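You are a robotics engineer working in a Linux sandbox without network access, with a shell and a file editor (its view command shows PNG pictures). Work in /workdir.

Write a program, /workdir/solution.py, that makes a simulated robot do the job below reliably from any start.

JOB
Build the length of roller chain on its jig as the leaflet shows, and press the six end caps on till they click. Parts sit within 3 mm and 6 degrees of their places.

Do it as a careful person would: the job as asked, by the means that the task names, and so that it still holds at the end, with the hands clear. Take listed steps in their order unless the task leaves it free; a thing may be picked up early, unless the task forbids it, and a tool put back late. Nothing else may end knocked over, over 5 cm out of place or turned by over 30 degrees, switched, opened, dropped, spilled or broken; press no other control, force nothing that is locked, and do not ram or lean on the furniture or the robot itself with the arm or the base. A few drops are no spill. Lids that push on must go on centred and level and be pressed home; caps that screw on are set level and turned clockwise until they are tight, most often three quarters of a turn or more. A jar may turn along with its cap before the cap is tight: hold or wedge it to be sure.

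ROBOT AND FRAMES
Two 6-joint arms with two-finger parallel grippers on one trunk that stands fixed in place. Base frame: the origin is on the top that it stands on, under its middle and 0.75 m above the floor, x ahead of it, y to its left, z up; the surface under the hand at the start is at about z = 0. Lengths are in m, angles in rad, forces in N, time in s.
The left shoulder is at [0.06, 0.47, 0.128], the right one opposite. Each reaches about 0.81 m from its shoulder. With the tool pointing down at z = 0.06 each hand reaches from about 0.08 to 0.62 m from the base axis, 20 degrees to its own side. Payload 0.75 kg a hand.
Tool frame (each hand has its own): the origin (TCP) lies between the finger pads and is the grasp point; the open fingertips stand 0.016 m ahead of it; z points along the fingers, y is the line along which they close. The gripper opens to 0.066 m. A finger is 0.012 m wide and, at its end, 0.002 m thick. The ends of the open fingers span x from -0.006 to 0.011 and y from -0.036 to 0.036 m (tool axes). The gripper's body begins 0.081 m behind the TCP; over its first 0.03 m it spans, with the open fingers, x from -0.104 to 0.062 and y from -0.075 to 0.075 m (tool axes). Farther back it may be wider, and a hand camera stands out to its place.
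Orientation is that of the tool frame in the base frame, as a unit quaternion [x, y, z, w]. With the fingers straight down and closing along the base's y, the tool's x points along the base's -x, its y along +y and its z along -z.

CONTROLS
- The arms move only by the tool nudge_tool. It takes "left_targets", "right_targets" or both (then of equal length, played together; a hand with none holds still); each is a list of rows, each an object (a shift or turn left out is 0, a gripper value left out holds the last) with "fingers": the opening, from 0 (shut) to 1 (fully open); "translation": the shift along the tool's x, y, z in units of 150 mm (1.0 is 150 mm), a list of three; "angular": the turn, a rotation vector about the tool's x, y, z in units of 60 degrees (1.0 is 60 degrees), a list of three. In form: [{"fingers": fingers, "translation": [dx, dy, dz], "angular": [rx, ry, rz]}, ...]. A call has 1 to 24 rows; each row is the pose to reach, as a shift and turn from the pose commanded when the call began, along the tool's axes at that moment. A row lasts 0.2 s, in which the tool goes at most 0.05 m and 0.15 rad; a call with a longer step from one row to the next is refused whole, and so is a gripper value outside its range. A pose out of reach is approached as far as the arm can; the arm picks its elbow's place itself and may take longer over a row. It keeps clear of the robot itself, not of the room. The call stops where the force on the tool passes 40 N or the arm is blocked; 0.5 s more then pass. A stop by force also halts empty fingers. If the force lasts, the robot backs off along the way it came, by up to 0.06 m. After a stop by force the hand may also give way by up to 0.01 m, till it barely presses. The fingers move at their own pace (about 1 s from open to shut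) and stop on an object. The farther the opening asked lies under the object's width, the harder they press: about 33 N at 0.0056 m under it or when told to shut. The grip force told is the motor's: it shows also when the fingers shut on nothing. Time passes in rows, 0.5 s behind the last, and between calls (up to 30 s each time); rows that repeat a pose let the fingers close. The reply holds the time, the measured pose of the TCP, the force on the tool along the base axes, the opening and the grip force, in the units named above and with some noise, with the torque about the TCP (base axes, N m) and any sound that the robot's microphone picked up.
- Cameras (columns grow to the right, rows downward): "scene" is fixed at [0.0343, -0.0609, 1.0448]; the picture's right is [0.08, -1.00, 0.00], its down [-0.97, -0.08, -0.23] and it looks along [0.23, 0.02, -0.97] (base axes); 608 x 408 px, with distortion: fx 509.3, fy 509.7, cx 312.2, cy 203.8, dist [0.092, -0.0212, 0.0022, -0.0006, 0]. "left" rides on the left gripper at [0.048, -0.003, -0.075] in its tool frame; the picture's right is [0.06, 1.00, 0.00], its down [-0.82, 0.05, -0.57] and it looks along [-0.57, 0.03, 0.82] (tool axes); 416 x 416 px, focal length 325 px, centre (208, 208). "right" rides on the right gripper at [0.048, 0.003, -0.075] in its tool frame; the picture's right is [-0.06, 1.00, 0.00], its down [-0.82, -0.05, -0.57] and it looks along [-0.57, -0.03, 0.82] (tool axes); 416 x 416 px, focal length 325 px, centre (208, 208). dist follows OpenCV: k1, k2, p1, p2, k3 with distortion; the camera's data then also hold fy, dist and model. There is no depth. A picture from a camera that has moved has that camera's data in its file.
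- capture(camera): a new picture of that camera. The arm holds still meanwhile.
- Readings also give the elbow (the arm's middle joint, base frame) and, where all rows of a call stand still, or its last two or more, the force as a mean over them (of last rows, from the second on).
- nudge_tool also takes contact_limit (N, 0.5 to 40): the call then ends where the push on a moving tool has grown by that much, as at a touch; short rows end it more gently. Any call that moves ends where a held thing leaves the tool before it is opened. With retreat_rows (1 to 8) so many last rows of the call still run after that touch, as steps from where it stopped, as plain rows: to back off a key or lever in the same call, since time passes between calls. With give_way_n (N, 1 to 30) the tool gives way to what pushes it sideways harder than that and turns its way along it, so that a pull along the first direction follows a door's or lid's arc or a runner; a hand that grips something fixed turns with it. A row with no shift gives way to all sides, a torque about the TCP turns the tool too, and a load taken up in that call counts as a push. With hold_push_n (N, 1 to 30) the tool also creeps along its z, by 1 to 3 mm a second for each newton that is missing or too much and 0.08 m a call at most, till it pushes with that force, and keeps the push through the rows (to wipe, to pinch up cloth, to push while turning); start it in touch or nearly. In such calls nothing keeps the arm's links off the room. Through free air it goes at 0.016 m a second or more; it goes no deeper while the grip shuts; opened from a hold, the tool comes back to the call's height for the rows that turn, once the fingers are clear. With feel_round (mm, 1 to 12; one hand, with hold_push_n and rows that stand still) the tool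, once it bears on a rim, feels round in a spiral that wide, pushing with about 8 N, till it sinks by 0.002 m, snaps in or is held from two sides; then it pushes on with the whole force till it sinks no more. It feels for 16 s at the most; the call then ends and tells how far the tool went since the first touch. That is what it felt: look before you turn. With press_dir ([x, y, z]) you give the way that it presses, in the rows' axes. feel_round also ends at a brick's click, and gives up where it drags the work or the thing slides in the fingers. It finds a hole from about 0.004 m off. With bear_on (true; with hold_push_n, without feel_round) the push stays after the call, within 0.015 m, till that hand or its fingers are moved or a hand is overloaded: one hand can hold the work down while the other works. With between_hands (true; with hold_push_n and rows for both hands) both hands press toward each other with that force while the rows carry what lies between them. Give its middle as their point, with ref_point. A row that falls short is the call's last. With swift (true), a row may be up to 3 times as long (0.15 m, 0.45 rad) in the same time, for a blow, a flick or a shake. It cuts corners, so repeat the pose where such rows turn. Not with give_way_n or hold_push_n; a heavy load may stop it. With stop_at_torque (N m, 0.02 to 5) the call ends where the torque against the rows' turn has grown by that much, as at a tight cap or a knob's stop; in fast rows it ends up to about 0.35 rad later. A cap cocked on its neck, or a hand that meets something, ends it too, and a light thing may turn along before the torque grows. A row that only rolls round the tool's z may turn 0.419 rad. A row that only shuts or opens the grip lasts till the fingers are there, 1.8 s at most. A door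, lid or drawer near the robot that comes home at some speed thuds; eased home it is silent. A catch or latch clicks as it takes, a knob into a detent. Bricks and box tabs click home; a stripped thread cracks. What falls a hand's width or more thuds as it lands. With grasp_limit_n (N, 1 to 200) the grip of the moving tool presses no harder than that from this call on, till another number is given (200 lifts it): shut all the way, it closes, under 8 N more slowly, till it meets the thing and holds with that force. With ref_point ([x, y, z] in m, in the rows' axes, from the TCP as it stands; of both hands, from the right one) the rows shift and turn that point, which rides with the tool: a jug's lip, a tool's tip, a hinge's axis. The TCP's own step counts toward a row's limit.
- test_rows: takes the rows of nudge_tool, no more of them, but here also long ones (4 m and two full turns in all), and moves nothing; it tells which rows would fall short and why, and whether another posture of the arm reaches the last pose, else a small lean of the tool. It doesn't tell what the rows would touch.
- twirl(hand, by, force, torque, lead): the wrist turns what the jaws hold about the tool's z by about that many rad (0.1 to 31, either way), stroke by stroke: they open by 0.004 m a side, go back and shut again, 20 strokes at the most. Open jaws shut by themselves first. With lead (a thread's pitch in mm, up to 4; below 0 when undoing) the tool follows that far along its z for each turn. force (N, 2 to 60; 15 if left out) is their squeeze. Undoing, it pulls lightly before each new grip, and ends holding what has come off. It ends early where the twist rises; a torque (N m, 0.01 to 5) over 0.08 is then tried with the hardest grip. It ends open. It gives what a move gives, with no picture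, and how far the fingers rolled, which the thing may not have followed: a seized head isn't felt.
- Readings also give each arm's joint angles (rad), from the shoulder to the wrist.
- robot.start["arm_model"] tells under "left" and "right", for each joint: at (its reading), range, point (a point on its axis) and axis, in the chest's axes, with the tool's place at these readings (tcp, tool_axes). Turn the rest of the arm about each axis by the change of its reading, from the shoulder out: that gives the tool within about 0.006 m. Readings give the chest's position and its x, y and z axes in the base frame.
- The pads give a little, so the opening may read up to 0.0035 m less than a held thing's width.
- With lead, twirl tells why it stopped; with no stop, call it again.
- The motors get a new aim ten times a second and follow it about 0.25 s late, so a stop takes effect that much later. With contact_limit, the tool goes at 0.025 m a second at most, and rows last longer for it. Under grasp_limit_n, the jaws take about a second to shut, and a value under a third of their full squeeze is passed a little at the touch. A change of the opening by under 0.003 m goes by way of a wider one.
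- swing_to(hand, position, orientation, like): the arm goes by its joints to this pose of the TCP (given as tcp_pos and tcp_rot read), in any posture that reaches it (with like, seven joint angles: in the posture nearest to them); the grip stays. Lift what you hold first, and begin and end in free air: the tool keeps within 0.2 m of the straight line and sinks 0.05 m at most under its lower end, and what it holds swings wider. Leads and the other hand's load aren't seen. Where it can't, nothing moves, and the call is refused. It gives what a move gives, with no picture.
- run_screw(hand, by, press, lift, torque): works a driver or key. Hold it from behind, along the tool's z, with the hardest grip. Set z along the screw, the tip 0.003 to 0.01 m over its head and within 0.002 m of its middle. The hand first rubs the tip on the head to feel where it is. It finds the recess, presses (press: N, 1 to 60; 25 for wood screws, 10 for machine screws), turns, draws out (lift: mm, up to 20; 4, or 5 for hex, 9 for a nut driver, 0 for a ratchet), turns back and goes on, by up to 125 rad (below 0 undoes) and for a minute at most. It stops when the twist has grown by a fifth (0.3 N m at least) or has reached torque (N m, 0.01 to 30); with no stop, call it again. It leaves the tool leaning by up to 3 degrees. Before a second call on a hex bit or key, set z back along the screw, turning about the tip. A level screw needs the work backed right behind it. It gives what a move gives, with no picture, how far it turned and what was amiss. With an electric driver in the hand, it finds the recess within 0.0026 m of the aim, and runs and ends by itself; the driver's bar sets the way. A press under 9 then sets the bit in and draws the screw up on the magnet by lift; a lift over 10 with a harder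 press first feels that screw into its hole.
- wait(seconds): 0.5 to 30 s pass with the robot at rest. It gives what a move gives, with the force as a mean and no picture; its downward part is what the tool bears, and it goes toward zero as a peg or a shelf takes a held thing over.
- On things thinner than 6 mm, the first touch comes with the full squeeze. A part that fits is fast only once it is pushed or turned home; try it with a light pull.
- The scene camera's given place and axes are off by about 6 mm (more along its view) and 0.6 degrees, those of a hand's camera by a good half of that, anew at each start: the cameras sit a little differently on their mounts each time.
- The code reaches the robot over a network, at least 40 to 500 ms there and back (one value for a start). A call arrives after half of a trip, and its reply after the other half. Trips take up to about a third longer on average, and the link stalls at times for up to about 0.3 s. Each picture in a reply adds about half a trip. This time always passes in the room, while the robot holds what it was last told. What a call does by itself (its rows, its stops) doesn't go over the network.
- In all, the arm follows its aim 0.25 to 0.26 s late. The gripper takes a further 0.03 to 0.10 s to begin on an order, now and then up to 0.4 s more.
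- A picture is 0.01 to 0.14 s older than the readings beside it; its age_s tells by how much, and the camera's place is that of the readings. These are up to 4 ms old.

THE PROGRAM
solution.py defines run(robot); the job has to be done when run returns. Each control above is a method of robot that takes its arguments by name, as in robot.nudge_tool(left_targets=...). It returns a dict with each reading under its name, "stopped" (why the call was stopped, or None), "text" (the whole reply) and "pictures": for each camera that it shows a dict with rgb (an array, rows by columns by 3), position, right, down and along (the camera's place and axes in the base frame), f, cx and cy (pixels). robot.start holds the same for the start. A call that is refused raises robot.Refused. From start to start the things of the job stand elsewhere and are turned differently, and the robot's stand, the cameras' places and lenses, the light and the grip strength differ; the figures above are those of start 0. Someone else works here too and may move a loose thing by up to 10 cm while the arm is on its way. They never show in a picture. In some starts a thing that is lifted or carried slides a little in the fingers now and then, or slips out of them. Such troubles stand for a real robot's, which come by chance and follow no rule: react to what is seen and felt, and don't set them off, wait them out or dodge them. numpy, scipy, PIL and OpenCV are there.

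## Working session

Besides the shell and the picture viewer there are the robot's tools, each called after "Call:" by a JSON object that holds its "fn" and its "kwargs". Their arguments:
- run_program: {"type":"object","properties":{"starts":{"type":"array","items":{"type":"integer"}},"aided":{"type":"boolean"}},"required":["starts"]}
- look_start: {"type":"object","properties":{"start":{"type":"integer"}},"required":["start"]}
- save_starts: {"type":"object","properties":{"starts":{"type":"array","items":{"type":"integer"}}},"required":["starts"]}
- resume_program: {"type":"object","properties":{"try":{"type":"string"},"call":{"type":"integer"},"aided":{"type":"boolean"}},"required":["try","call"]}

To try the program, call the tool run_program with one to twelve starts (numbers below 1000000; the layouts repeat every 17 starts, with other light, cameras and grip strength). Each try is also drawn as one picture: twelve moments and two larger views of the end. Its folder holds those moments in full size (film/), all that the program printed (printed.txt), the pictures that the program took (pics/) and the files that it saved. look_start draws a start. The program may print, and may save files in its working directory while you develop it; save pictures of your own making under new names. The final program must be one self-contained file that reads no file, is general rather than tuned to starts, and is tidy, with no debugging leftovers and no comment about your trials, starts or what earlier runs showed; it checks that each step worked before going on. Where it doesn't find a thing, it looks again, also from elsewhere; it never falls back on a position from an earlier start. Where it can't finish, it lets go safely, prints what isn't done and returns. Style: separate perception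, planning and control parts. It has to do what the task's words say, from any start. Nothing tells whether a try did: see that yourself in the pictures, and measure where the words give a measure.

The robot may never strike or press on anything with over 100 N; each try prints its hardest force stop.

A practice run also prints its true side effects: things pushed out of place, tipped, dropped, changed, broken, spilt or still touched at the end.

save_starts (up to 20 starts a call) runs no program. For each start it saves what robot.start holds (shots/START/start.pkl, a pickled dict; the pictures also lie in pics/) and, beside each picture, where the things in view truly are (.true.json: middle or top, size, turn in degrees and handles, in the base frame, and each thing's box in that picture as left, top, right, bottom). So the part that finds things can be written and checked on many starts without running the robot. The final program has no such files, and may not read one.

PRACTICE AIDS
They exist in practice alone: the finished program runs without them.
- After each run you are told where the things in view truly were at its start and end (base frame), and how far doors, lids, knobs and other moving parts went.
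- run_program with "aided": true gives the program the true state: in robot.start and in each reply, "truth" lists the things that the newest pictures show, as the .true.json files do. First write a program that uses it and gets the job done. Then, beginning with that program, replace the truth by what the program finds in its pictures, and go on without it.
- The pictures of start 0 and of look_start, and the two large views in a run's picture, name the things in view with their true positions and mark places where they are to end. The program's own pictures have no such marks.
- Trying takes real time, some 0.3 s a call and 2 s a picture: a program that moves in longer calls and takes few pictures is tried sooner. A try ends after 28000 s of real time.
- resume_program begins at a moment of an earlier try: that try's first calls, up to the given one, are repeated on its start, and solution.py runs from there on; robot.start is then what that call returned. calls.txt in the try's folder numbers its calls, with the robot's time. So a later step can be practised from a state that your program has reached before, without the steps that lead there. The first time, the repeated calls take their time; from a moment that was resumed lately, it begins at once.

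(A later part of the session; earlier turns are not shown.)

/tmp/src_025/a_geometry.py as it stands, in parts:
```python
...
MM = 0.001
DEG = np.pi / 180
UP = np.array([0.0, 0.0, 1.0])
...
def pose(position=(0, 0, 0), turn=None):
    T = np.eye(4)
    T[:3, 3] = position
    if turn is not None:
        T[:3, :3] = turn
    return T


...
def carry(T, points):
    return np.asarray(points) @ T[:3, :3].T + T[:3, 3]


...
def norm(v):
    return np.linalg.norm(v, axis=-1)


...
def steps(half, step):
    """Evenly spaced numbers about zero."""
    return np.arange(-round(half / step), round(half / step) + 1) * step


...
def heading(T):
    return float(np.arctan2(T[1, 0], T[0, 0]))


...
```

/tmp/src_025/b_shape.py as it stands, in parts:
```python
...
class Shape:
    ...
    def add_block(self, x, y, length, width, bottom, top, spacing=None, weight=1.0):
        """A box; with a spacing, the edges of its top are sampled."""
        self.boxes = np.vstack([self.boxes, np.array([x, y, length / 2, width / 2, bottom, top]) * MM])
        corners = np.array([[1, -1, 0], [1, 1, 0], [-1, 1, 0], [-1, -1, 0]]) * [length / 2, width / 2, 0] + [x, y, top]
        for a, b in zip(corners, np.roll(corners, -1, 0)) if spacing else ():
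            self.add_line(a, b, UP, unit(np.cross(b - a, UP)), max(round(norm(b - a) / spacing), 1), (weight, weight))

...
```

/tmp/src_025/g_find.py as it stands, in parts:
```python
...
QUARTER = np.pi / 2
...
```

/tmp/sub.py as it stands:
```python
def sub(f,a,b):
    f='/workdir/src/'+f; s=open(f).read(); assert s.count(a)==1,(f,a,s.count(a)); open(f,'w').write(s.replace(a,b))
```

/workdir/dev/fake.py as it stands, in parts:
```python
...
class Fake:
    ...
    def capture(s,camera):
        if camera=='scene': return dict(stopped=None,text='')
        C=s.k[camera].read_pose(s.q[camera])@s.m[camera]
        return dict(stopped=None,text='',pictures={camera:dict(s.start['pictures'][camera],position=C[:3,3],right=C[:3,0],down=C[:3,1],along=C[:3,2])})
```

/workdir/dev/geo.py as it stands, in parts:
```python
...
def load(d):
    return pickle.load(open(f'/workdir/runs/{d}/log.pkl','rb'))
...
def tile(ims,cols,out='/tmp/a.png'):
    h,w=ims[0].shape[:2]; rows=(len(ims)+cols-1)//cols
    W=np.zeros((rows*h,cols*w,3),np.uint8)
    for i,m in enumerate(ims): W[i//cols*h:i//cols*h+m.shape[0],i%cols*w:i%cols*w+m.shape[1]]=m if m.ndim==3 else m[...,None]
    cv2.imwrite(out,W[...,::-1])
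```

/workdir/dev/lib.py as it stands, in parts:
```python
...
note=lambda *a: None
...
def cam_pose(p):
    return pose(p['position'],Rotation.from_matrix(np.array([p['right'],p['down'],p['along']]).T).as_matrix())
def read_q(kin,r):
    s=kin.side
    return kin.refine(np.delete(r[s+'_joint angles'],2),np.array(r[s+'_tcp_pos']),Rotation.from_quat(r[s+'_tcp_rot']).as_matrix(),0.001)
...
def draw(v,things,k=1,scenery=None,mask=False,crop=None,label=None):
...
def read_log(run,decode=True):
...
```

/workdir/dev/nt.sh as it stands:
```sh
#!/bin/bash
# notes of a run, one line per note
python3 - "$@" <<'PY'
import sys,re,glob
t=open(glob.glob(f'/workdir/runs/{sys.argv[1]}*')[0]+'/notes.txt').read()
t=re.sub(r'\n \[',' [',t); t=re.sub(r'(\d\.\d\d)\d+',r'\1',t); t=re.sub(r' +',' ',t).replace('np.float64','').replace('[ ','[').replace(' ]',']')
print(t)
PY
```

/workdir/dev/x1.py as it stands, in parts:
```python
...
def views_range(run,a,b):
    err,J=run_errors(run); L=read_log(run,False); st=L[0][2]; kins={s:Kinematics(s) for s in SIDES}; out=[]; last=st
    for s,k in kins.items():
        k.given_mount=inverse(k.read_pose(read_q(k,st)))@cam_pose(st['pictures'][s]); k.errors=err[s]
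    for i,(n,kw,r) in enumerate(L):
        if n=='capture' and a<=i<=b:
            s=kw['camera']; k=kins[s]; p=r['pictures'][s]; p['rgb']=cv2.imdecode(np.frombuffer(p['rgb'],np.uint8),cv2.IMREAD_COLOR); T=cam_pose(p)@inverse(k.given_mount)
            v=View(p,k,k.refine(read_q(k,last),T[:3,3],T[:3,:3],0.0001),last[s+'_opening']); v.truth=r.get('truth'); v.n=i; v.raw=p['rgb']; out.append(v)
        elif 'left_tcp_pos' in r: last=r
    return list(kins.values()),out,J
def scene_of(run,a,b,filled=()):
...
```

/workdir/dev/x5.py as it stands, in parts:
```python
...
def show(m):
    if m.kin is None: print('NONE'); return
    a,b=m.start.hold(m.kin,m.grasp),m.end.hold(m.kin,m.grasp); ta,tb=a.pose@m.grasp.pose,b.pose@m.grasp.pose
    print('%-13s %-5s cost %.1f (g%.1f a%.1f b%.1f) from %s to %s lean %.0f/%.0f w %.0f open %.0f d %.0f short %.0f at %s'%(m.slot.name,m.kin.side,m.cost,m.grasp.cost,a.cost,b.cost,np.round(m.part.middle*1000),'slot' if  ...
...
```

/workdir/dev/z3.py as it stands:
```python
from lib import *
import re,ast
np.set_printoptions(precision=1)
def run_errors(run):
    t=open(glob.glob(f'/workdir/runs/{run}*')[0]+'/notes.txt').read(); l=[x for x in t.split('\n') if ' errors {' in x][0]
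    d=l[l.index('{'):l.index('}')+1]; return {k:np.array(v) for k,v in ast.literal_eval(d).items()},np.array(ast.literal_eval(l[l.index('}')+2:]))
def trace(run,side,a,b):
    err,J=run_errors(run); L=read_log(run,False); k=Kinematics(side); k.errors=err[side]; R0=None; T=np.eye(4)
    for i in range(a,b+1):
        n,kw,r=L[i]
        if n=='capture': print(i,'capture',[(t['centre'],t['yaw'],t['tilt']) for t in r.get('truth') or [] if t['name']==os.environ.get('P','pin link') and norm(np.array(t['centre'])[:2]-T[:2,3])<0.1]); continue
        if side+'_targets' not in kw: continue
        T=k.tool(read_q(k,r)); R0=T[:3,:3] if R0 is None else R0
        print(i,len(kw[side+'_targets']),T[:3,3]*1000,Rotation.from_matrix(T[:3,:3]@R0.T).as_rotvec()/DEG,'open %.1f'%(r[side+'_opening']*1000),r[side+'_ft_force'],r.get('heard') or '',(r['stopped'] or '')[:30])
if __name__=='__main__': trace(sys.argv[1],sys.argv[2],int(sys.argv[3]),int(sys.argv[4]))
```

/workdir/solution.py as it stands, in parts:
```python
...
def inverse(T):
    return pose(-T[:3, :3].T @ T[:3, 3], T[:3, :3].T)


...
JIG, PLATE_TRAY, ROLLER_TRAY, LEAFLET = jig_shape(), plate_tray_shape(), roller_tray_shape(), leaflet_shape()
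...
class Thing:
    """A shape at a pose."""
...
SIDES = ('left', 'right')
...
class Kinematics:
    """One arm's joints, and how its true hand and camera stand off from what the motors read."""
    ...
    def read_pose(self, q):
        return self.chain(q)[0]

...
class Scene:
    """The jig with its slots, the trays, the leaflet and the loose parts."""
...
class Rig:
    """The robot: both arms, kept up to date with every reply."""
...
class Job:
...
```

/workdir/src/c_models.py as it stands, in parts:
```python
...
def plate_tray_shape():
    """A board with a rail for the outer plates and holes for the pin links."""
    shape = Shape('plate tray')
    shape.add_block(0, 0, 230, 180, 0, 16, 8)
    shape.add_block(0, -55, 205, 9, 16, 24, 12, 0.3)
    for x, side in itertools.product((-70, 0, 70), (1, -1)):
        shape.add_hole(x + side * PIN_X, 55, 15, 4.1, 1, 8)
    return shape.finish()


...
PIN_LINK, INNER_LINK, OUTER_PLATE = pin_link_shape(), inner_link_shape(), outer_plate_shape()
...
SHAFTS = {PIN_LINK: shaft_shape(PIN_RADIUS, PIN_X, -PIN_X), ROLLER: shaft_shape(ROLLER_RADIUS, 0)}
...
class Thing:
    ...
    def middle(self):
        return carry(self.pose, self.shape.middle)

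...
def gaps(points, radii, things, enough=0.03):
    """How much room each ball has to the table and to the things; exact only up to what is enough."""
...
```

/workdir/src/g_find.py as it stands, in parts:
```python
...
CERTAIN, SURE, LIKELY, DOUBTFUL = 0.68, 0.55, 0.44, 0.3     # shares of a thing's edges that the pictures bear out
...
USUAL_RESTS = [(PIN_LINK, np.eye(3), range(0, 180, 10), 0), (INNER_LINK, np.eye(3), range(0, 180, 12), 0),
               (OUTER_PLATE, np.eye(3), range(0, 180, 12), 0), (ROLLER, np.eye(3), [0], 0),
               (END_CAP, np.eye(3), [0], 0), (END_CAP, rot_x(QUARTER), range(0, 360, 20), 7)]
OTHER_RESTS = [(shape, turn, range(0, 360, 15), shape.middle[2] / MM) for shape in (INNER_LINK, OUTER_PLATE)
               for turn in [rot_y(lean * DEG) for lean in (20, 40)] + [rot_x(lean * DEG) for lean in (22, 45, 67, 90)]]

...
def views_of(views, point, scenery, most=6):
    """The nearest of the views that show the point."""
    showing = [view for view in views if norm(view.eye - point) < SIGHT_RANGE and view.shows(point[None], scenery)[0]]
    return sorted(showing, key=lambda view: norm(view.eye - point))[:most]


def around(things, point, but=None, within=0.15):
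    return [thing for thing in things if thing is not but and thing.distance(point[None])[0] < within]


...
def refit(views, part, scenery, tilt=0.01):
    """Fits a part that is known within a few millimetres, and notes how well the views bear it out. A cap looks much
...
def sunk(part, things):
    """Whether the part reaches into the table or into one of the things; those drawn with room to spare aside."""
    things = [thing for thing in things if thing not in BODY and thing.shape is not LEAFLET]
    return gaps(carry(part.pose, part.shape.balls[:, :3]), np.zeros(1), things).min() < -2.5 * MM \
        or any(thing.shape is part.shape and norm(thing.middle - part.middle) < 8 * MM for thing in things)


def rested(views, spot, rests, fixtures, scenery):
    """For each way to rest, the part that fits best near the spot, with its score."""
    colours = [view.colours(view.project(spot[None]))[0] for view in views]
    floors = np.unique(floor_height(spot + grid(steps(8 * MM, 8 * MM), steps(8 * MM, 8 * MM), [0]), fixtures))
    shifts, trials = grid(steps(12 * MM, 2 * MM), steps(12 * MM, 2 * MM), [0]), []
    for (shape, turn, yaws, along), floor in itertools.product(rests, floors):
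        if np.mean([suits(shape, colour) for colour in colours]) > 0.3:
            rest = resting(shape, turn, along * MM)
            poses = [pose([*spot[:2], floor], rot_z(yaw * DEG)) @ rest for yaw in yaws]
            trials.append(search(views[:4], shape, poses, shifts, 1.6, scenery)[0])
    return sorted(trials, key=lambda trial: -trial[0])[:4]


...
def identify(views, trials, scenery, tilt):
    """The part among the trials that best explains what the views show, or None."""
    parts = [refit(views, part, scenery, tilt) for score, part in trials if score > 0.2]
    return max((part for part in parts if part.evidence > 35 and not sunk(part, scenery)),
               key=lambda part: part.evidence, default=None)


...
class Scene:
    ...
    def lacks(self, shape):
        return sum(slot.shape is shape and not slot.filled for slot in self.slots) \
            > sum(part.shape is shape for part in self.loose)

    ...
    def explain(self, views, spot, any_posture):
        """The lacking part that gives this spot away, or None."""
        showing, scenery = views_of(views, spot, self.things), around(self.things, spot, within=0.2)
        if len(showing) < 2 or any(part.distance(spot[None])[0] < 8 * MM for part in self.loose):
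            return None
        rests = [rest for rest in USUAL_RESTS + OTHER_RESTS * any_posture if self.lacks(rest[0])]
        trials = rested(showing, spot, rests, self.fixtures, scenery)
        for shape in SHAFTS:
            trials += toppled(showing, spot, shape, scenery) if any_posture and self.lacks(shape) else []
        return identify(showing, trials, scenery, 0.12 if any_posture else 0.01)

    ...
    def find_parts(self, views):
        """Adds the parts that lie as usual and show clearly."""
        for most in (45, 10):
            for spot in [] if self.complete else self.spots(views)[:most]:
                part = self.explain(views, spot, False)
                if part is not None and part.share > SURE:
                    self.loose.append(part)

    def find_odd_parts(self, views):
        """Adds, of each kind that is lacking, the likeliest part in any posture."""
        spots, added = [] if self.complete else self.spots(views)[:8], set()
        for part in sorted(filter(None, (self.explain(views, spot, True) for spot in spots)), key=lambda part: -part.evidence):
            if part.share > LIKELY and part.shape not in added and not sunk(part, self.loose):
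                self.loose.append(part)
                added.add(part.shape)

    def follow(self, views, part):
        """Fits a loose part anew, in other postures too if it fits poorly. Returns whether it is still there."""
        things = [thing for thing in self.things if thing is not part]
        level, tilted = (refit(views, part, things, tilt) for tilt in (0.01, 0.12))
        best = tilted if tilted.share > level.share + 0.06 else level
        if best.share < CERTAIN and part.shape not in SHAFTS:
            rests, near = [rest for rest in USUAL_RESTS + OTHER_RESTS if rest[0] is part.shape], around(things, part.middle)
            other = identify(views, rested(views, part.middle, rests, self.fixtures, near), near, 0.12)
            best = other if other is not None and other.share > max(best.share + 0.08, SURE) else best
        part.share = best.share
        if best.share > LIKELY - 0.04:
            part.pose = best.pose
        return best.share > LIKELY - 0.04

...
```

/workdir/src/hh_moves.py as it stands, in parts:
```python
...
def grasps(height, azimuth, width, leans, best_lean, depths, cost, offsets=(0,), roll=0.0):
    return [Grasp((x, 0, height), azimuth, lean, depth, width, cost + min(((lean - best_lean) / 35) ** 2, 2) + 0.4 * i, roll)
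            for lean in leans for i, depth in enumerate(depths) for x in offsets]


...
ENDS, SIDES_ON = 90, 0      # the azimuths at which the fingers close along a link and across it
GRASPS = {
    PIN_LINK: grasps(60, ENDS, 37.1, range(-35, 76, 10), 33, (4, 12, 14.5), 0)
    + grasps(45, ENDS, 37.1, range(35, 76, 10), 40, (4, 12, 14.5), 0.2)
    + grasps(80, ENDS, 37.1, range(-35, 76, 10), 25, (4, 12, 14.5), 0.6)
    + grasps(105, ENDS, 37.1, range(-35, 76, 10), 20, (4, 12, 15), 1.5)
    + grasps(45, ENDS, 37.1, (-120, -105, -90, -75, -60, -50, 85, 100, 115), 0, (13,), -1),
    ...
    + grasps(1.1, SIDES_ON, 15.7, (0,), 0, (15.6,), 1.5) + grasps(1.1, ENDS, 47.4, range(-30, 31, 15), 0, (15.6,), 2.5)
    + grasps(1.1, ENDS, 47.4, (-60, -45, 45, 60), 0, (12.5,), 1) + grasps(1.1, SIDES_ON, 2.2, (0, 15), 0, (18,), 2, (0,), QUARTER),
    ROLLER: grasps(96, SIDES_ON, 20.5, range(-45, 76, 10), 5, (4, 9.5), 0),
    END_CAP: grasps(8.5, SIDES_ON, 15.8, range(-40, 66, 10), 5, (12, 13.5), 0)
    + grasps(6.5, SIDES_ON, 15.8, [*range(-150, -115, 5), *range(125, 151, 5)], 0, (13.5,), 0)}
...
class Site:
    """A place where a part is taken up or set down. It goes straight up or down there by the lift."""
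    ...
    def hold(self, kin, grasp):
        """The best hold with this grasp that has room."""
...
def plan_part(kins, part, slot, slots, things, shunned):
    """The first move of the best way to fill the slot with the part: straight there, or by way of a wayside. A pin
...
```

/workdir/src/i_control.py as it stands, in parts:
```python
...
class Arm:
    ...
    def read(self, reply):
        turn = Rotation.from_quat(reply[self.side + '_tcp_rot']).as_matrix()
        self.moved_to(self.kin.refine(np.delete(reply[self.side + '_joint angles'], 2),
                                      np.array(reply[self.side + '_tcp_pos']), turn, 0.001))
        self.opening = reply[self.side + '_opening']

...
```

```bash
cd /workdir; cat src/b_shape.py; cd dev; python -c "
from lib import *
print(OUTER_PLATE.balls*1000)"
```

```text
# ======================================================================================================
# Models of the things. They are drawn up in millimetres, with z up from their feet and x along their length.
# ======================================================================================================

class Shape:
    """A rigid thing made of upright cylinders and boxes, with the edges that a picture shows of it."""

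    def __init__(self, name):
        self.name = name
        self.cylinders = np.zeros((0, 5))       # x, y, radius, bottom, top
        self.boxes = np.zeros((0, 6))           # x, y, half length, half width, bottom, top
        self.rods = np.zeros((0, 6))            # where outlines are sampled: x, y, radius, z, slope, weight
        self.rims = np.zeros((0, 16))           # point, tangent, both faces' normals, hole, dark hole, weights

    def add_rim(self, points, tangents, face, other_face, weights, hole=False, dark=False):
        """Edges between two faces. The weights hold where one of the faces is in sight, and where both are."""
        columns = np.broadcast_arrays(points * MM, tangents, face, other_face)
        self.rims = np.vstack([self.rims, np.hstack([*columns, np.tile([hole, dark, *weights], (len(points), 1))])])

    def add_line(self, a, b, face, other_face, count, weights):
        a, b = np.array(a, float), np.array(b, float)
        self.add_rim(a + (np.arange(count)[:, None] + 0.5) / count * (b - a), unit(b - a), face, other_face, weights)

    def add_arc(self, x, y, z, radius, up, count, weights, start=0.0, sweep=2 * np.pi):
        out = circle(start + sweep * (np.arange(count) + 0.5) / count)
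        self.add_rim([x, y, z] + radius * out, np.cross(UP, out), up * UP, out, weights)

    def add_hole(self, x, y, z, radius, up, count, dark=True):
        """The mouth of a dark hole, or of one that is seen through."""
        out = circle(2 * np.pi * (np.arange(count) + 0.5) / count)
        self.add_rim([x, y, z] + radius * out, np.cross(UP, out), up * UP, up * UP if dark else -out,
                     (1, float(dark)), True, dark)

    def add_rod(self, x, y, radius, bottom, top, count, top_radius=None, weight=1.0):
        """A cylinder or cone, of which the outline is seen."""
        top_radius = radius if top_radius is None else top_radius
        share = (np.arange(count) + 0.5) / count
        sizes = np.broadcast_arrays(x, y, radius + share * (top_radius - radius), bottom + share * (top - bottom))
        rest = np.tile([(top_radius - radius) / (top - bottom), weight], (count, 1))
        self.rods = np.vstack([self.rods, np.hstack([np.column_stack(sizes) * MM, rest])])
        self.cylinders = np.vstack([self.cylinders, np.array([x, y, min(radius, top_radius), bottom, top]) * MM])

    def add_block(self, x, y, length, width, bottom, top, spacing=None, weight=1.0):
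        """A box; with a spacing, the edges of its top are sampled."""
        self.boxes = np.vstack([self.boxes, np.array([x, y, length / 2, width / 2, bottom, top]) * MM])
        corners = np.array([[1, -1, 0], [1, 1, 0], [-1, 1, 0], [-1, -1, 0]]) * [length / 2, width / 2, 0] + [x, y, top]
        for a, b in zip(corners, np.roll(corners, -1, 0)) if spacing else ():
            self.add_line(a, b, UP, unit(np.cross(b - a, UP)), max(round(norm(b - a) / spacing), 1), (weight, weight))

    def add_link_plate(self, radius, bottom, top, bottom_weights, top_weights):
        self.add_block(0, 0, 2 * PIN_X, 2 * radius, bottom, top)
        for side in (1, -1):
            self.add_rod(side * PIN_X, 0, radius, bottom, top, 0)
            for z, up, weights in ((bottom, -1, bottom_weights), (top, 1, top_weights)):
                self.add_arc(side * PIN_X, 0, z, radius, up, 12, weights, -side * np.pi / 2, np.pi)
                self.add_line([-PIN_X, side * radius, z], [PIN_X, side * radius, z], up * UP,
                              np.array([0.0, side, 0]), 10, weights)

    def finish(self):
        """Works out the bounds, points all over each box and cylinder, and balls that fill the cylinders."""
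        x, y, radius, bottom, top = self.cylinders.T
        boxes = np.vstack([self.boxes, np.column_stack([x, y, radius, radius, bottom, top])])
        self.low = np.r_[(boxes[:, :2] - boxes[:, 2:4]).min(0), boxes[:, 4].min()]
        self.high = np.r_[(boxes[:, :2] + boxes[:, 2:4]).max(0), boxes[:, 5].max()]
        self.middle, self.radius = (self.low + self.high) / 2, norm(self.high - self.low) / 2
        self.round, self.flip = not len(self.boxes), pose(2 * self.middle, rot_x(np.pi))
        self.corners = np.array(list(itertools.product(*zip(self.low, self.high))))
        self.solids = [grid(*(np.linspace(low, high, 2 + int((high - low) / 0.04)) for low, high in
                              ((x - a, x + a), (y - b, y + b), (bottom, top)))) for x, y, a, b, bottom, top in self.boxes]
        self.solids += [np.vstack([[x, y, z] + radius * circle(np.arange(12) * np.pi / 6)
                                   for z in np.linspace(bottom, top, 2 + int((top - bottom) / 0.04))])
                        for x, y, radius, bottom, top in self.cylinders]
        self.balls = np.array([(x, y, z, radius) for x, y, radius, bottom, top in self.cylinders
                               for z in np.linspace(bottom, top, 1 + int((top - bottom) / 0.012))]).reshape(-1, 4)
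        return self

    def edges(self, eye):
        """The edges seen from this place: points, tangents, which of them ring a dark hole, and weights."""
        rims = self.rims
        sight = unit(eye - rims[:, :3])
        faces = sum((sight * rims[:, i:i + 3]).sum(1) > 0.02 for i in (6, 9))
        weights = np.choose(faces, [0, rims[:, 14], rims[:, 15]])
        parts = [np.column_stack([rims[:, :6], rims[:, 12:14], weights])[weights > 0]]
        x, y, radius, z, slope, weight = self.rods.T
        cosine = (radius + slope * (eye[2] - z)) / np.maximum(np.hypot(eye[0] - x, eye[1] - y), 1e-9)
        for side in (1, -1):
            out = circle(np.arctan2(eye[1] - y, eye[0] - x) + side * np.arccos(np.clip(cosine, -1, 1)))
            rows = np.column_stack([np.column_stack([x, y, z]) + radius[:, None] * out, slope[:, None] * out + UP,
                                    0 * z, 0 * z, weight])
            parts.append(rows[np.abs(cosine) < 0.9])
        rows = np.vstack(parts)
        mouths = rows[:, :3] + rows[:, 6:7] * np.sign(eye[2] - rows[:, 2:3]) * UP * 2.2 * MM
        rows = rows[~self.hides(mouths, eye, -0.1 * MM)]
        return rows[:, :3], rows[:, 3:6], rows[:, 7] > 0, rows[:, 8]

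    def hides(self, points, eye, margin):
        """Which points the thing, grown by the margin, hides from the eye."""
        ray = eye - points
        ray = np.where(np.abs(ray) < 1e-9, 1e-9, ray)[:, None, :]
        points = points[:, None, :]
        hidden = np.zeros(len(points), bool)
        if len(self.cylinders):
            x, y, radius, bottom, top = self.cylinders.T
            t0, t1 = (bottom - margin - points[..., 2]) / ray[..., 2], (top + margin - points[..., 2]) / ray[..., 2]
            first, last = np.maximum(np.minimum(t0, t1), 0), np.minimum(np.maximum(t0, t1), 1)
            dx, dy = points[..., 0] - x, points[..., 1] - y
            t = np.clip(-(dx * ray[..., 0] + dy * ray[..., 1]) / (ray[..., :2] ** 2).sum(-1), first, last)
            hidden |= ((first < last) & (np.hypot(dx + t * ray[..., 0], dy + t * ray[..., 1]) < radius + margin)).any(1)
        if len(self.boxes):
            x, y, a, b, bottom, top = self.boxes.T
            t0 = (np.column_stack([x - a, y - b, bottom]) - margin - points) / ray
            t1 = (np.column_stack([x + a, y + b, top]) + margin - points) / ray
            first, last = np.maximum(np.minimum(t0, t1).max(-1), 0), np.minimum(np.maximum(t0, t1).min(-1), 1)
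            hidden |= (first < last).any(1)
        return hidden

    def distance(self, points):
        """How far each point is from the thing; below zero inside it."""
        px, py, pz = points.T[:, :, None]
        x, y, radius, bottom, top = self.cylinders.T
        round_gaps = np.stack([np.hypot(px - x, py - y) - radius, np.maximum(bottom - pz, pz - top)], -1)
        x, y, a, b, bottom, top = self.boxes.T
        box_gaps = np.stack([np.abs(px - x) - a, np.abs(py - y) - b, np.maximum(bottom - pz, pz - top)], -1)
        return np.hstack([norm(np.maximum(g, 0)) + np.minimum(g.max(-1), 0) for g in (round_gaps, box_gaps)]).min(1)
[[ 15.88   0.     0.     7.85]
 [-15.88   0.     0.     7.85]]
```

```bash
cd /workdir; python - <<'EOF'
exec(open('/tmp/sub.py').read())
sub('g_find.py','''        if best.share < CERTAIN and part.shape not in SHAFTS:
            rests, near = [rest for rest in USUAL_RESTS + OTHER_RESTS if rest[0] is part.shape], around(things, part.middle)
            other = identify(views, rested(views, part.middle, rests, self.fixtures, near), near, 0.12)
            best = other if other is not None and other.share > max(best.share + 0.08, SURE) else best
''','''        if best.share < CERTAIN and part.shape in FLAT_SHAPES:
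            near, yaws = around(things, part.middle), heading(part.pose) / DEG + np.r_[steps(3, 3), 180 + steps(3, 3)]
            rests = [(shape, turn, yaws, along) for shape, turn, _, along in USUAL_RESTS + OTHER_RESTS if shape is part.shape]
            others = [refit(views, trial, near, 0.12) for _, trial in rested(views, part.middle, rests, self.fixtures, near, 8)]
            best = max([best] + [other for other in others if other.share > SURE],
                       key=lambda found: found.share + 0.08 * (found is best) - sunk(found, near))
''')
sub('g_find.py','''OTHER_RESTS = [(shape, turn, range(0, 360, 15), shape.middle[2] / MM) for shape in (INNER_LINK, OUTER_PLATE)
''','''FLAT_SHAPES = (INNER_LINK, OUTER_PLATE)
OTHER_RESTS = [(shape, turn, range(0, 360, 12), shape.middle[2] / MM) for shape in FLAT_SHAPES
''')
sub('g_find.py','''def rested(views, spot, rests, fixtures, scenery):
    """For each way to rest, the part that fits best near the spot, with its score."""''','''def rested(views, spot, rests, fixtures, scenery, most=4):
    """The parts that fit best near the spot, one for each way to rest, with their scores."""''')
sub('g_find.py','''key=lambda trial: -trial[0])[:4]''','''key=lambda trial: -trial[0])[:most]''')
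sub('g_find.py','''    return gaps(carry(part.pose, part.shape.balls[:, :3]), np.zeros(1), things).min() < -2.5 * MM \\
''','''    points = np.vstack(part.shape.solids) * [0.9, 0.85, 1] if part.shape in FLAT_SHAPES else part.shape.balls[:, :3]
    return gaps(carry(part.pose, points), np.zeros(1), things).min() < -2.5 * MM \\
''')
sub('g_find.py','''        rests = [rest for rest in USUAL_RESTS + OTHER_RESTS * any_posture if self.lacks(rest[0])]
        trials = rested(showing, spot, rests, self.fixtures, scenery)
''','''        rests = [rest for rest in USUAL_RESTS + OTHER_RESTS * any_posture if self.lacks(rest[0])]
        trials = rested(showing, spot, rests, self.fixtures, scenery, 7 if any_posture else 4)
''')
sub('c_models.py','shape.add_block(0, -55, 205, 9, 16, 24, 12, 0.3)','shape.add_block(0, -55, 205, 9, 0, 24, 12, 0.3)')
EOF
grep -n "def heading" -A3 src/a_geometry.py; rm -f /tmp/sc_025_start171*; cd dev; python b1.py
```

```text
102:def heading(T):
103-    return float(np.arctan2(T[1, 0], T[0, 0]))
104-
105-
odd 11.652221441268921
[(array([221.2,  89.3,  24.9]), np.float64(0.77), 0), (array([226.6, 161.4,  21.7]), np.float64(0.84), 50)]
True [226.6 161.6  22.3] 0.73 50 0.1172342300415039
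outer plate 2 left  cost 10.5 (g2.5 a2.3 b0.0) from [227. 162.  22.] to [140. -20.   0.] lean 50/0 w 47 open 65 d 16 short 0 at [0.  0.  1.1]
8.220727682113647
True [227.  161.4  22.8] 0.69 50 0.09554266929626465 (np.float64(0.7226278996413604), np.float64(60.0))
[array([ 0.3, -0. ,  0. ]), array([0.2, 0.2, 0. ]), array([0.2, 0.1, 0. ])]
odd 10.472138166427612
[(array([223.4,  88.6,  24.7]), np.float64(0.73), 0), (array([229.8, 160.7,  22.7]), np.float64(0.52), 49)]
True [228.3 159.9  21.7] 0.7 75 0.5103607177734375
outer plate 2 left  cost 10.4 (g2.2 a1.3 b0.0) from [228. 160.  22.] to [140. -19.   8.] lean 22/15 w 2 open 20 d 18 short 0 at [0.  0.  1.1]
8.441519975662231
True [229.2 159.4  22.6] 0.55 75 0.6199045181274414 (np.float64(0.5154330642011693), np.float64(43.72429548530152))
[array([ 0.3, -0. ,  0. ]), array([0.2, 0.2, 0. ]), array([0.2, 0.1, 0. ])]
```

```bash
cd /workdir; cat > dev/resume.sh <<'EOF'
#!/bin/bash
# resume build: $1 = python tuple of filled slots, $2 = number of moves
cd /workdir; export LC_ALL=C
cat src/*.py dev/devwrap.py > solution.py
cat >> solution.py <<PY

_cal = Job.calibrate
def _calibrate(self, views):
    _cal(self, views)
    for i in $1:
        s = self.scene.slots[i]; s.filled = s.tried = s.checked = s.home = True
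Job.calibrate = _calibrate
MOST_MOVES = $2
_init = Rig.__init__
def _rig(self, robot, arm_type=Arm):
    for side in SIDES:
        if side not in robot.start.get('pictures', {}):
            robot.start.setdefault('pictures', {})[side] = robot.capture(camera=side)['pictures'][side]
    _init(self, robot, arm_type)
Rig.__init__ = _rig
PY
python -c "import solution"
EOF
chmod +x dev/resume.sh; dev/resume.sh "(0,1,2,3,4,5)" 4; sed -n '945,952p' runs/025_start171/calls.txt | cut -c1-150
```

```text
945 1951.1 s nudge_tool
946 1952.1 s nudge_tool
947 1955.9 s nudge_tool
948 1957.0 s nudge_tool
949 1960.6 s nudge_tool
950 1960.7 s capture
951 1962.8 s nudge_tool
952 1962.9 s capture
```

Call:
{"fn": "resume_program", "kwargs": {"try": "025_start171", "call": 950, "aided": true}}

```text
start 171: the program ran to its end; ended at 2817 s after 435 calls; force stops 0; side effects: none; picture: runs/027_start171/film.png
truly, at the start (base frame, m): outer plate middle [0.214, 0.228, 0.025], turned -89.0 degrees; pin link middle [0.392, 0.167, 0.073], turned 76.0 degrees; outer plate middle [0.215, 0.158, 0.025], turned -89.0 degrees; outer plate middle [0.215, 0.088, 0.025], turned -89.0 degrees; inner link middle [0.384, -0.073, 0.007], turned -138.0 degrees; inner link middle [0.122, 0.012, 0.007], turned -137.0 degrees; conveyor roller middle [0.33, -0.3, 0.07], turned -89.0 degrees; conveyor roller middle [0.331, -0.365, 0.07], turned -89.0 degrees; conveyor roller middle [0.332, -0.43, 0.07], turned -89.0 degrees; conveyor roller middle [0.39, -0.3, 0.07], turned -89.0 degrees; conveyor roller middle [0.391, -0.365, 0.07], turned -89.0 degrees; conveyor roller middle [0.392, -0.43, 0.07], turned -89.0 degrees; end cap middle [0.228, -0.302, 0.023], turned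 -89.0 degrees; end cap middle [0.229, -0.367, 0.023], turned -89.0 degrees; end cap middle [0.23, -0.432, 0.023], turned -89.0 degrees; end cap middle [0.275, -0.301, 0.023], turned -89.0 degrees
truly, at the end (base frame, m): pin link middle [0.26, -0.163, 0.084], turned 90.0 degrees; outer plate middle [0.26, -0.037, 0.037], turned -90.0 degrees; pin link middle [0.26, -0.036, 0.084], turned 90.0 degrees; outer plate middle [0.222, 0.159, 0.024], turned -89.0 degrees; pin link middle [0.26, -0.1, 0.084], turned 90.0 degrees; outer plate middle [0.218, 0.087, 0.025], turned -89.0 degrees; inner link middle [0.26, -0.131, 0.029], turned -90.0 degrees; inner link middle [0.26, -0.068, 0.029], turned 90.0 degrees; conveyor roller middle [0.33, -0.3, 0.07], turned -89.0 degrees; conveyor roller middle [0.331, -0.365, 0.07], turned -89.0 degrees; conveyor roller middle [0.332, -0.43, 0.07], turned -89.0 degrees; conveyor roller middle [0.39, -0.3, 0.07], turned -89.0 degrees; conveyor roller middle [0.391, -0.365, 0.07], turned -89.0 degrees; conveyor roller middle [0.392, -0.43, 0.07], turned -89.0 degrees; end cap middle [0.228, -0.302, 0.023], turned -89.0 degrees; end cap middle [0.229, -0.367, 0.023], turned -89.0 degrees
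Setback: the jig does not show
Setback: the jig does not show
Setback: the jig does not show
Setback: the jig does not show
Setback: the jig does not show
Setback: the jig does not show
Not done: the whole chain
calls 435 real 513 cpu 92
```

```bash
cd /workdir; cat > dev/resume.sh <<'EOF'
#!/bin/bash
# resume build: $1 = run, $2 = python tuple of filled slots, $3 = number of moves
cd /workdir; export LC_ALL=C
cat src/*.py dev/devwrap.py > solution.py
(cd dev; python - "$1" <<'PY'
import sys
from lib import *
from z3 import run_errors
err,J=run_errors(sys.argv[1]); st=read_log(sys.argv[1],False)[0][2]; M={}
for s in SIDES:
    k=Kinematics(s); M[s]=(inverse(k.read_pose(read_q(k,st)))@cam_pose(st['pictures'][s])).tolist()
print('\n_ERR,_J,_M=%r,%r,%r'%({s:e.tolist() for s,e in err.items()},J.tolist(),M))
PY
) >> solution.py
cat >> solution.py <<PY
def _rig(self, robot, arm_type=Arm):
    self.robot, self.clicks = robot, 0
    self.arms = [arm_type(self, Kinematics(side)) for side in SIDES]
    start = robot.wait(seconds=0.5)
    for arm in self.arms:
        arm.read(start); arm.kin.given_mount = np.array(_M[arm.side]); arm.kin.errors = np.array(_ERR[arm.side])
Rig.__init__ = _rig
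_job = Job.__init__
def _new_job(self, robot):
    _job(self, robot); self.scene = Scene(Thing(JIG, np.array(_J)))
    note('errors', _ERR, _J)
    for i in $2:
        s = self.scene.slots[i]; s.filled = s.tried = s.checked = s.home = True
Job.__init__ = _new_job
MOST_MOVES = $3
PY
python -c "import solution"
EOF
dev/resume.sh 025_start171 "(0,1,2,3,4,7)" 4; sed -n '/def run_errors/,/^$/p' dev/z3.py;  dev/nt.sh 025_start171 | grep -E "calibrated|seat outer"
```

```text
def run_errors(run):
    t=open(glob.glob(f'/workdir/runs/{run}*')[0]+'/notes.txt').read(); l=[x for x in t.split('\n') if ' errors {' in x][0]
    d=l[l.index('{'):l.index('}')+1]; return {k:np.array(v) for k,v in ast.literal_eval(d).items()},np.array(ast.literal_eval(l[l.index('}')+2:]))
def trace(run,side,a,b):
    err,J=run_errors(run); L=read_log(run,False); k=Kinematics(side); k.errors=err[side]; R0=None; T=np.eye(4)
    for i in range(a,b+1):
        n,kw,r=L[i]
        if n=='capture': print(i,'capture',[(t['centre'],t['yaw'],t['tilt']) for t in r.get('truth') or [] if t['name']==os.environ.get('P','pin link') and norm(np.array(t['centre'])[:2]-T[:2,3])<0.1]); continue
        if side+'_targets' not in kw: continue
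        T=k.tool(read_q(k,r)); R0=T[:3,:3] if R0 is None else R0
        print(i,len(kw[side+'_targets']),T[:3,3]*1000,Rotation.from_matrix(T[:3,:3]@R0.T).as_rotvec()/DEG,'open %.1f'%(r[side+'_opening']*1000),r[side+'_ft_force'],r.get('heard') or '',(r['stopped'] or '')[:30])
if __name__=='__main__': trace(sys.argv[1],sys.argv[2],int(sys.argv[3]),int(sys.argv[4]))
#116 calibrated 20 [(0.82), (0.86)] [267.9 -97.4 0.] -89.39
#682 seat outer plate 1 0.48 0.48 0.5
#890 seat outer plate 2 0.15 0.18 8.0
#1141 seat outer plate 3 0.51 0.51 0.5
#1227 seat outer plate 2 0.16 0.17 8.0
#1349 seat outer plate 2 0.17 0.19 8.0
#1469 seat outer plate 2 0.13 0.16 8.0
#1644 seat outer plate 2 0.17 0.21 8.0
#1792 seat outer plate 2 0.15 0.19 8.0
```

```bash
cd /workdir; dev/resume.sh 025_start171 "(0,1,2,3,4,5)" 4
```

```text
(no output)
```

Call:
{"fn": "resume_program", "kwargs": {"try": "025_start171", "call": 950, "aided": true}}

```text
start 171: the program ran to its end; ended at 3401 s after 591 calls; force stops 0; side effects: none; picture: runs/028_start171/film.png
truly, at the start (base frame, m): outer plate middle [0.214, 0.228, 0.025], turned -89.0 degrees; pin link middle [0.392, 0.167, 0.073], turned 76.0 degrees; outer plate middle [0.215, 0.158, 0.025], turned -89.0 degrees; outer plate middle [0.215, 0.088, 0.025], turned -89.0 degrees; inner link middle [0.384, -0.073, 0.007], turned -138.0 degrees; inner link middle [0.122, 0.012, 0.007], turned -137.0 degrees; conveyor roller middle [0.33, -0.3, 0.07], turned -89.0 degrees; conveyor roller middle [0.331, -0.365, 0.07], turned -89.0 degrees; conveyor roller middle [0.332, -0.43, 0.07], turned -89.0 degrees; conveyor roller middle [0.39, -0.3, 0.07], turned -89.0 degrees; conveyor roller middle [0.391, -0.365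, 0.07], turned -89.0 degrees; conveyor roller middle [0.392, -0.43, 0.07], turned -89.0 degrees; end cap middle [0.228, -0.302, 0.023], turned -89.0 degrees; end cap middle [0.229, -0.367, 0.023], turned -89.0 degrees; end cap middle [0.23, -0.432, 0.023], turned -89.0 degrees; end cap middle [0.275, -0.301, 0.023], turned -89.0 degrees
truly, at the end (base frame, m): pin link middle [0.26, -0.163, 0.084], turned 90.0 degrees; outer plate middle [0.26, -0.036, 0.037], turned -90.0 degrees; pin link middle [0.26, -0.036, 0.084], turned 90.0 degrees; outer plate middle [0.222, 0.159, 0.024], turned -89.0 degrees; pin link middle [0.26, -0.1, 0.084], turned 90.0 degrees; outer plate middle [0.26, -0.1, 0.037], turned 90.0 degrees; inner link middle [0.26, -0.132, 0.029], turned -89.0 degrees; inner link middle [0.26, -0.068, 0.029], turned 90.0 degrees; conveyor roller middle [0.33, -0.3, 0.07], turned -89.0 degrees; conveyor roller middle [0.331, -0.365, 0.07], turned -89.0 degrees; conveyor roller middle [0.332, -0.43, 0.07], turned -89.0 degrees; conveyor roller middle [0.39, -0.3, 0.07], turned -89.0 degrees; conveyor roller middle [0.391, -0.365, 0.07], turned -89.0 degrees; conveyor roller middle [0.392, -0.43, 0.07], turned -89.0 degrees; end cap middle [0.228, -0.302, 0.023], turned -89.0 degrees; end cap middle [0.229, -0.367, 0.023], turned -89.0 degrees
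Setback: no outer plate is found within reach
Setback: no outer plate is found within reach
Setback: no outer plate is found within reach
Setback: no outer plate is found within reach
Setback: no outer plate is found within reach
Setback: no outer plate is found within reach
Not done: outer plate 3, roller 1, roller 2, roller 3, roller 4, roller 5, roller 6, end cap 1, end cap 2, end cap 3, end cap 4, end cap 5, end cap 6
calls 591 real 1150 cpu 304
```

```bash
cd /workdir; dev/nt.sh 028_start171 | grep -v errors | cut -c1-200
```

```text
#76 found [0, 0, 1, 6, 6] 2
#108 found [0, 0, 2, 6, 6] 2
#113 side 0.77 [0. 0.2 -0.2 -0. -0.1 -0.3]
#113 MOVE outer plate 2 right 2.0 [223.2 88.8 24.5] slot w 15.7 lean 10 at [0. 0. 1.1] deep 12.0
#116 close 0.76 0.71 54 [0.1 -0.1 -0.1 -0.1 -0.3 0.3]
#122 settled [0.2 0.2 -0.]
#123 take miss [0.3 0.2 0.2] open 15.10
#129 in hand 0.79 [1.6 0.1 -0.4 0.1 0.7 0.3]
#133 dip [[-0.3 0.3 -0.4] [-0.3 0.3 -0.5]]
#135 in hand 0.55 [1.7 0.1 -0.7 0.1 1. 0.2]
#135 enter [[-0.5 0.5 -8.8] [-0.6 0.5 -9.4]]
#139 slid 55.93 [0.1 -0.1 5.7]
#147 seat outer plate 2 0.61 0.61 0.5
#147 SETBACK no outer plate is found within reach
#223 found [0, 0, 1, 6, 6] 2
#223 SETBACK no outer plate is found within reach
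#294 found [0, 0, 0, 6, 6] 2
#330 found [0, 0, 1, 6, 6] 2
#330 SETBACK no outer plate is found within reach
#406 found [0, 0, 1, 6, 6] 2
#406 SETBACK no outer plate is found within reach
#479 found [0, 0, 0, 6, 6] 2
#511 found [0, 0, 1, 6, 6] 2
#511 SETBACK no outer plate is found within reach
#587 found [0, 0, 1, 6, 6] 2
#587 SETBACK no outer plate is found within reach
```

```bash
cd /workdir/dev; cat > b3.py <<'EOF'
from x5 import *
from x1 import views_range
fl=(0,1,2,3,4,5,6)
for a,b,c in ((0,76,108),(224,294,330),(407,479,511)):
    kins,V,sc=scene_of('028_start171',a,b,fl)
    V=views_range('028_start171',a,c)[1]; sc.find_parts(V); sc.find_odd_parts(V)
    P=[p for p in sc.loose if p.shape is OUTER_PLATE]
    print([(p.middle*1000,round(p.share,2),round(np.arccos(abs(p.pose[2,2]))/DEG)) for p in P])
    p=min(P,key=lambda p:norm(p.middle-[0.222,0.16,0.023]))
    T=sc.trays[0]; print('in tray frame',carry(inverse(T.pose),p.middle)*1000)
    site=Site(p.shape,p.pose,[t for t in sc.things if t is not p])
    print([(round(g.width*1000),round(g.pinch[2]*1000),round(site.hold(k,g).cost,1)) for g in GRASPS[p.shape] for k in kins if site.hold(k,g).cost<np.inf])
    t=time.time(); show(plan_part(kins,p,sc.slots[7],[],sc.things,[])); print(time.time()-t)
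EOF
python b3.py
```

```text
Traceback (most recent call last):
  File "/workdir/dev/b3.py", line 5, in <module>
    kins,V,sc=scene_of('028_start171',a,b,fl)
              ~~~~~~~~^^^^^^^^^^^^^^^^^^^^^^^
  File "/workdir/dev/x1.py", line 16, in scene_of
    kins,V,J=views_range(run,a,b); sc=Scene(Thing(JIG,J)); f=f'/tmp/sc_{run}_{a}_{b}.pkl'
             ~~~~~~~~~~~^^^^^^^^^
  File "/workdir/dev/x1.py", line 8, in views_range
    k.given_mount=inverse(k.read_pose(read_q(k,st)))@cam_pose(st['pictures'][s]); k.errors=err[s]
                                                              ~~~~~~~~~~~~~~^^^
KeyError: 'right'
```

```bash
cd /workdir/dev; python - <<'EOF'
s=open('x1.py').read()
s=s.replace("    for s,k in kins.items():\n        k.given_mount=inverse(k.read_pose(read_q(k,st)))@cam_pose(st['pictures'][s]); k.errors=err[s]",
"    if len(st['pictures'])<3: st=pickle.load(open(sorted(glob.glob('/workdir/runs/*_start'+glob.glob(f'/workdir/runs/{run}*')[0].split('start')[1]))[0]+'/log.pkl','rb'))[2]\n    for s,k in kins.items():\n        k.given_mount=inverse(k.read_pose(read_q(k,st)))@cam_pose(st['pictures'][s]); k.errors=err[s]")
open('x1.py','w').write(s)
EOF
python b3.py
```

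```text
[(array([223.4,  88.8,  24.7]), np.float64(0.71), 0)]
in tray frame [ 69.5 -57.9  24.7]
[(16, 12, np.float64(0.3)), (16, 12, np.float64(2.1)), (16, 12, np.float64(0.0)), (16, 12, np.float64(1.5)), (16, 12, np.float64(0.0)), (16, 12, np.float64(2.3)), (16, 12, np.float64(0.0)), (16, 12, np.float64(0.0)), (16, 12, np.float64(0.5)), (16, 12, np.float64(0.0)), (16, 12, np.float64(0.0)), (16, 12, np.float64(0.3)), (16, 12, np.float64(0.4)), (16, 12, np.float64(0.5)), (16, 16, np.float64(0.0)), (47, 16, np.float64(3.3)), (47, 16, np.float64(4.0)), (47, 16, np.float64(0.8)), (47, 16, np.float64(2.2)), (47, 16, np.float64(0.0)), (47, 16, np.float64(0.8)), (47, 16, np.float64(2.3)), (47, 16, np.float64(3.2)), (47, 16, np.float64(3.9))]
outer plate 3 right cost 1.6 (g0.3 a0.0 b1.3) from [223.  89.  25.] to slot lean 20/20 w 16 open 34 d 12 short 55 at [0.  0.  1.1]
0.30176281929016113
[(array([231. , 159.3,  24.7]), np.float64(0.55), 60)]
in tray frame [ -0.6 -48.6  24.7]
[(47, 16, np.float64(0.0)), (47, 16, np.float64(0.0)), (47, 16, np.float64(0.0)), (47, 16, np.float64(0.0))]
NONE
13.481553792953491
[(array([ 177. , -458.6,    4.5]), np.float64(0.57), 78)]
in tray frame [ 615.6 -117.1    4.5]
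[]
NONE
13.14411473274231
```

```bash
cd /workdir; python - <<'EOF'
exec(open('/tmp/sub.py').read())
sub('hh_moves.py','''    + grasps(1.1, ENDS, 47.4, (-60, -45, 45, 60), 0, (12.5,), 1) + grasps(1.1, SIDES_ON, 2.2, (0, 15), 0, (18,), 2, (0,), QUARTER),
''','''    + grasps(1.1, ENDS, 47.4, (-60, -45, 45, 60), 0, (12.5,), 1)
    + [grasp for roll in (90, 70) for grasp in grasps(1.1, SIDES_ON, 2.2, (0, 15), 0, (19,), 2, (0,), roll * DEG)],
''')
EOF
cd dev; cat > b4.py <<'EOF'
from x5 import *
from x1 import views_range
fl=(0,1,2,3,4,5,6); ims=[]
for a,b,c in ((148,223,223),(224,294,330),(331,406,406),(407,479,511)):
    kins,V,sc=scene_of('028_start171',a,b,fl)
    V=views_range('028_start171',a,c)[1]
    sc.loose=[p for p in sc.loose if p.shape is not OUTER_PLATE]
    spots=sc.spots(V)[:8]
    for i,s in enumerate(spots):
        p=sc.explain(V,s,True)
        if p is not None:
            print(i,s*1000,p.middle*1000,round(p.share,2),round(p.evidence),round(np.arccos(abs(p.pose[2,2]))/DEG),end=' -> ')
            W=views_of(V,p.middle+0.004*UP,sc.things); sc.follow(W,p); print(len(W),p.middle*1000,round(p.share,2),round(np.arccos(abs(p.pose[2,2]))/DEG))
            if a==407: ims+=[draw(v,[p],2,sc.things,crop=(p.middle,160)) for v in W[:6]]
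            if abs(p.middle[1]-0.16)<0.01: show(plan_part(kins,p,sc.slots[7],[],sc.things,[]))
    print()
tile(ims,6)
EOF
python b4.py
```

```text
0 [ 170.9 -436.4    7. ] [ 175.3 -452.     8.5] 0.47 37 66 -> 3 [ 175.3 -453.3    8.5] 0.54 66
1 [229.4 160.5  23. ] [236.5 146.2  32.8] 0.7 48 66 -> 3 [236.4 145.3  32.4] 0.51 66
3 [ 174.6 -468.1    7. ] [ 175.2 -453.8    8.6] 0.55 47 59 -> 3 [ 175.2 -454.8    8.6] 0.56 59
4 [229.1 182.3  23. ] [229.5 185.8  32.3] 0.59 50 65 -> 4 [229.6 182.9  32.3] 0.45 65
6 [229.5 138.9  23. ] [234.5 138.1  30.9] 0.72 49 65 -> 4 [235.8 140.3  30.5] 0.44 65

0 [ 168.3 -507.8    7. ] [ 176.3 -491.9    7.1] 0.51 79 88 -> 6 [ 176.4 -488.4    7. ] 0.52 88
1 [ 168.2 -435.1    7. ] [ 176.1 -448.9    6.3] 0.43 49 86 -> 6 [ 176.1 -451.5    6.2] 0.47 86
2 [229.9 160.1  23. ] [231.  159.3  24.7] 0.55 92 60 -> 6 [231.6 156.6  25.4] 0.55 60
outer plate 3 left  cost 10.5 (g2.0 a0.3 b1.2) from [232. 157.  25.] to [140. -19.   8.] lean 10/20 w 2 open 20 d 19 short 0 at [0.  0.  1.1]
3 [ 173.2 -471.4    7. ] [ 178.5 -484.4   12.3] 0.53 85 87 -> 6 [ 178.  -481.7   13.4] 0.53 88
4 [ 150.2 -538.6    7. ] [ 158.4 -531.3    6. ] 0.55 90 89 -> 6 [ 158.7 -530.1    5.4] 0.55 89
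5 [ 123.8 -563.8    7. ] [ 139.8 -550.7    8.7] 0.5 67 88 -> 6 [ 140.5 -550.4    9.1] 0.46 88
6 [ 176.2 -452.4    7. ] [ 176.2 -458.5    6.3] 0.49 72 86 -> 6 [ 176.3 -458.3    6.2] 0.5 86
7 [ 152.8 -405.7    7. ] [ 144.5 -399.1   11.2] 0.44 50 85 -> 6 [ 147.1 -401.2   11.8] 0.43 85

0 [ 170.8 -505.3    7. ] [ 181.8 -490.     8.5] 0.52 55 67 -> 5 [ 181.9 -489.2    8.7] 0.45 67
1 [228.9 157.6  25. ] [229.1 159.7  23.2] 0.58 50 71 -> 4 [229.1 160.2  23.1] 0.61 71
outer plate 3 left  cost 10.2 (g2.0 a0.0 b1.2) from [229. 160.  23.] to [140. -19.   8.] lean 2/20 w 2 open 20 d 19 short 0 at [0.  0.  1.1]
2 [ 168.3 -425.3    7. ] [ 158.6 -409.4    7.9] 0.57 50 66 -> 4 [ 155.4 -406.1    8. ] 0.53 66
4 [ 153.1 -537.7    7. ] [ 160.8 -529.2    5.9] 0.46 38 83 -> 4 [ 155.8 -534.6    3.6] 0.56 70
5 [ 147.2 -397.4    7. ] [ 148.8 -399.8    8. ] 0.54 64 66 -> 4 [ 150.6 -401.5    7.7] 0.53 66
6 [ 176.7 -446.9    7. ] [ 182.4 -455.6    8.4] 0.51 39 62 -> 4 [ 182.4 -457.2    8.4] 0.44 62

0 [ 167.9 -507.2    7. ] [ 176.4 -490.7    7. ] 0.53 86 90 -> 6 [ 176.4 -487.8    6.8] 0.55 90
1 [ 168.3 -435.6    7. ] [ 176.2 -451.8    6.3] 0.53 78 90 -> 6 [ 176.1 -454.8    6.6] 0.53 90
2 [ 173.2 -471.4    7. ] [ 177.  -458.6    4.5] 0.57 98 78 -> 6 [ 177.3 -459.9    4.5] 0.56 78
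3 [229.6 159.6  23. ] [229.7 161.   23.5] 0.53 74 67 -> 6 [230.  160.9  23.7] 0.55 67
outer plate 3 left  cost 10.2 (g2.0 a0.0 b1.2) from [230. 161.  24.] to [140. -19.   8.] lean 3/20 w 2 open 20 d 19 short 0 at [0.  0.  1.1]
4 [ 172.5 -453.2    7. ] [ 176.1 -457.9    6.4] 0.54 89 89 -> 6 [ 176.1 -459.4    6.3] 0.54 89
6 [ 148.4 -540.3    7. ] [ 156.8 -532.6    7.1] 0.53 82 86 -> 6 [ 158.5 -530.6    6.7] 0.54 86
```

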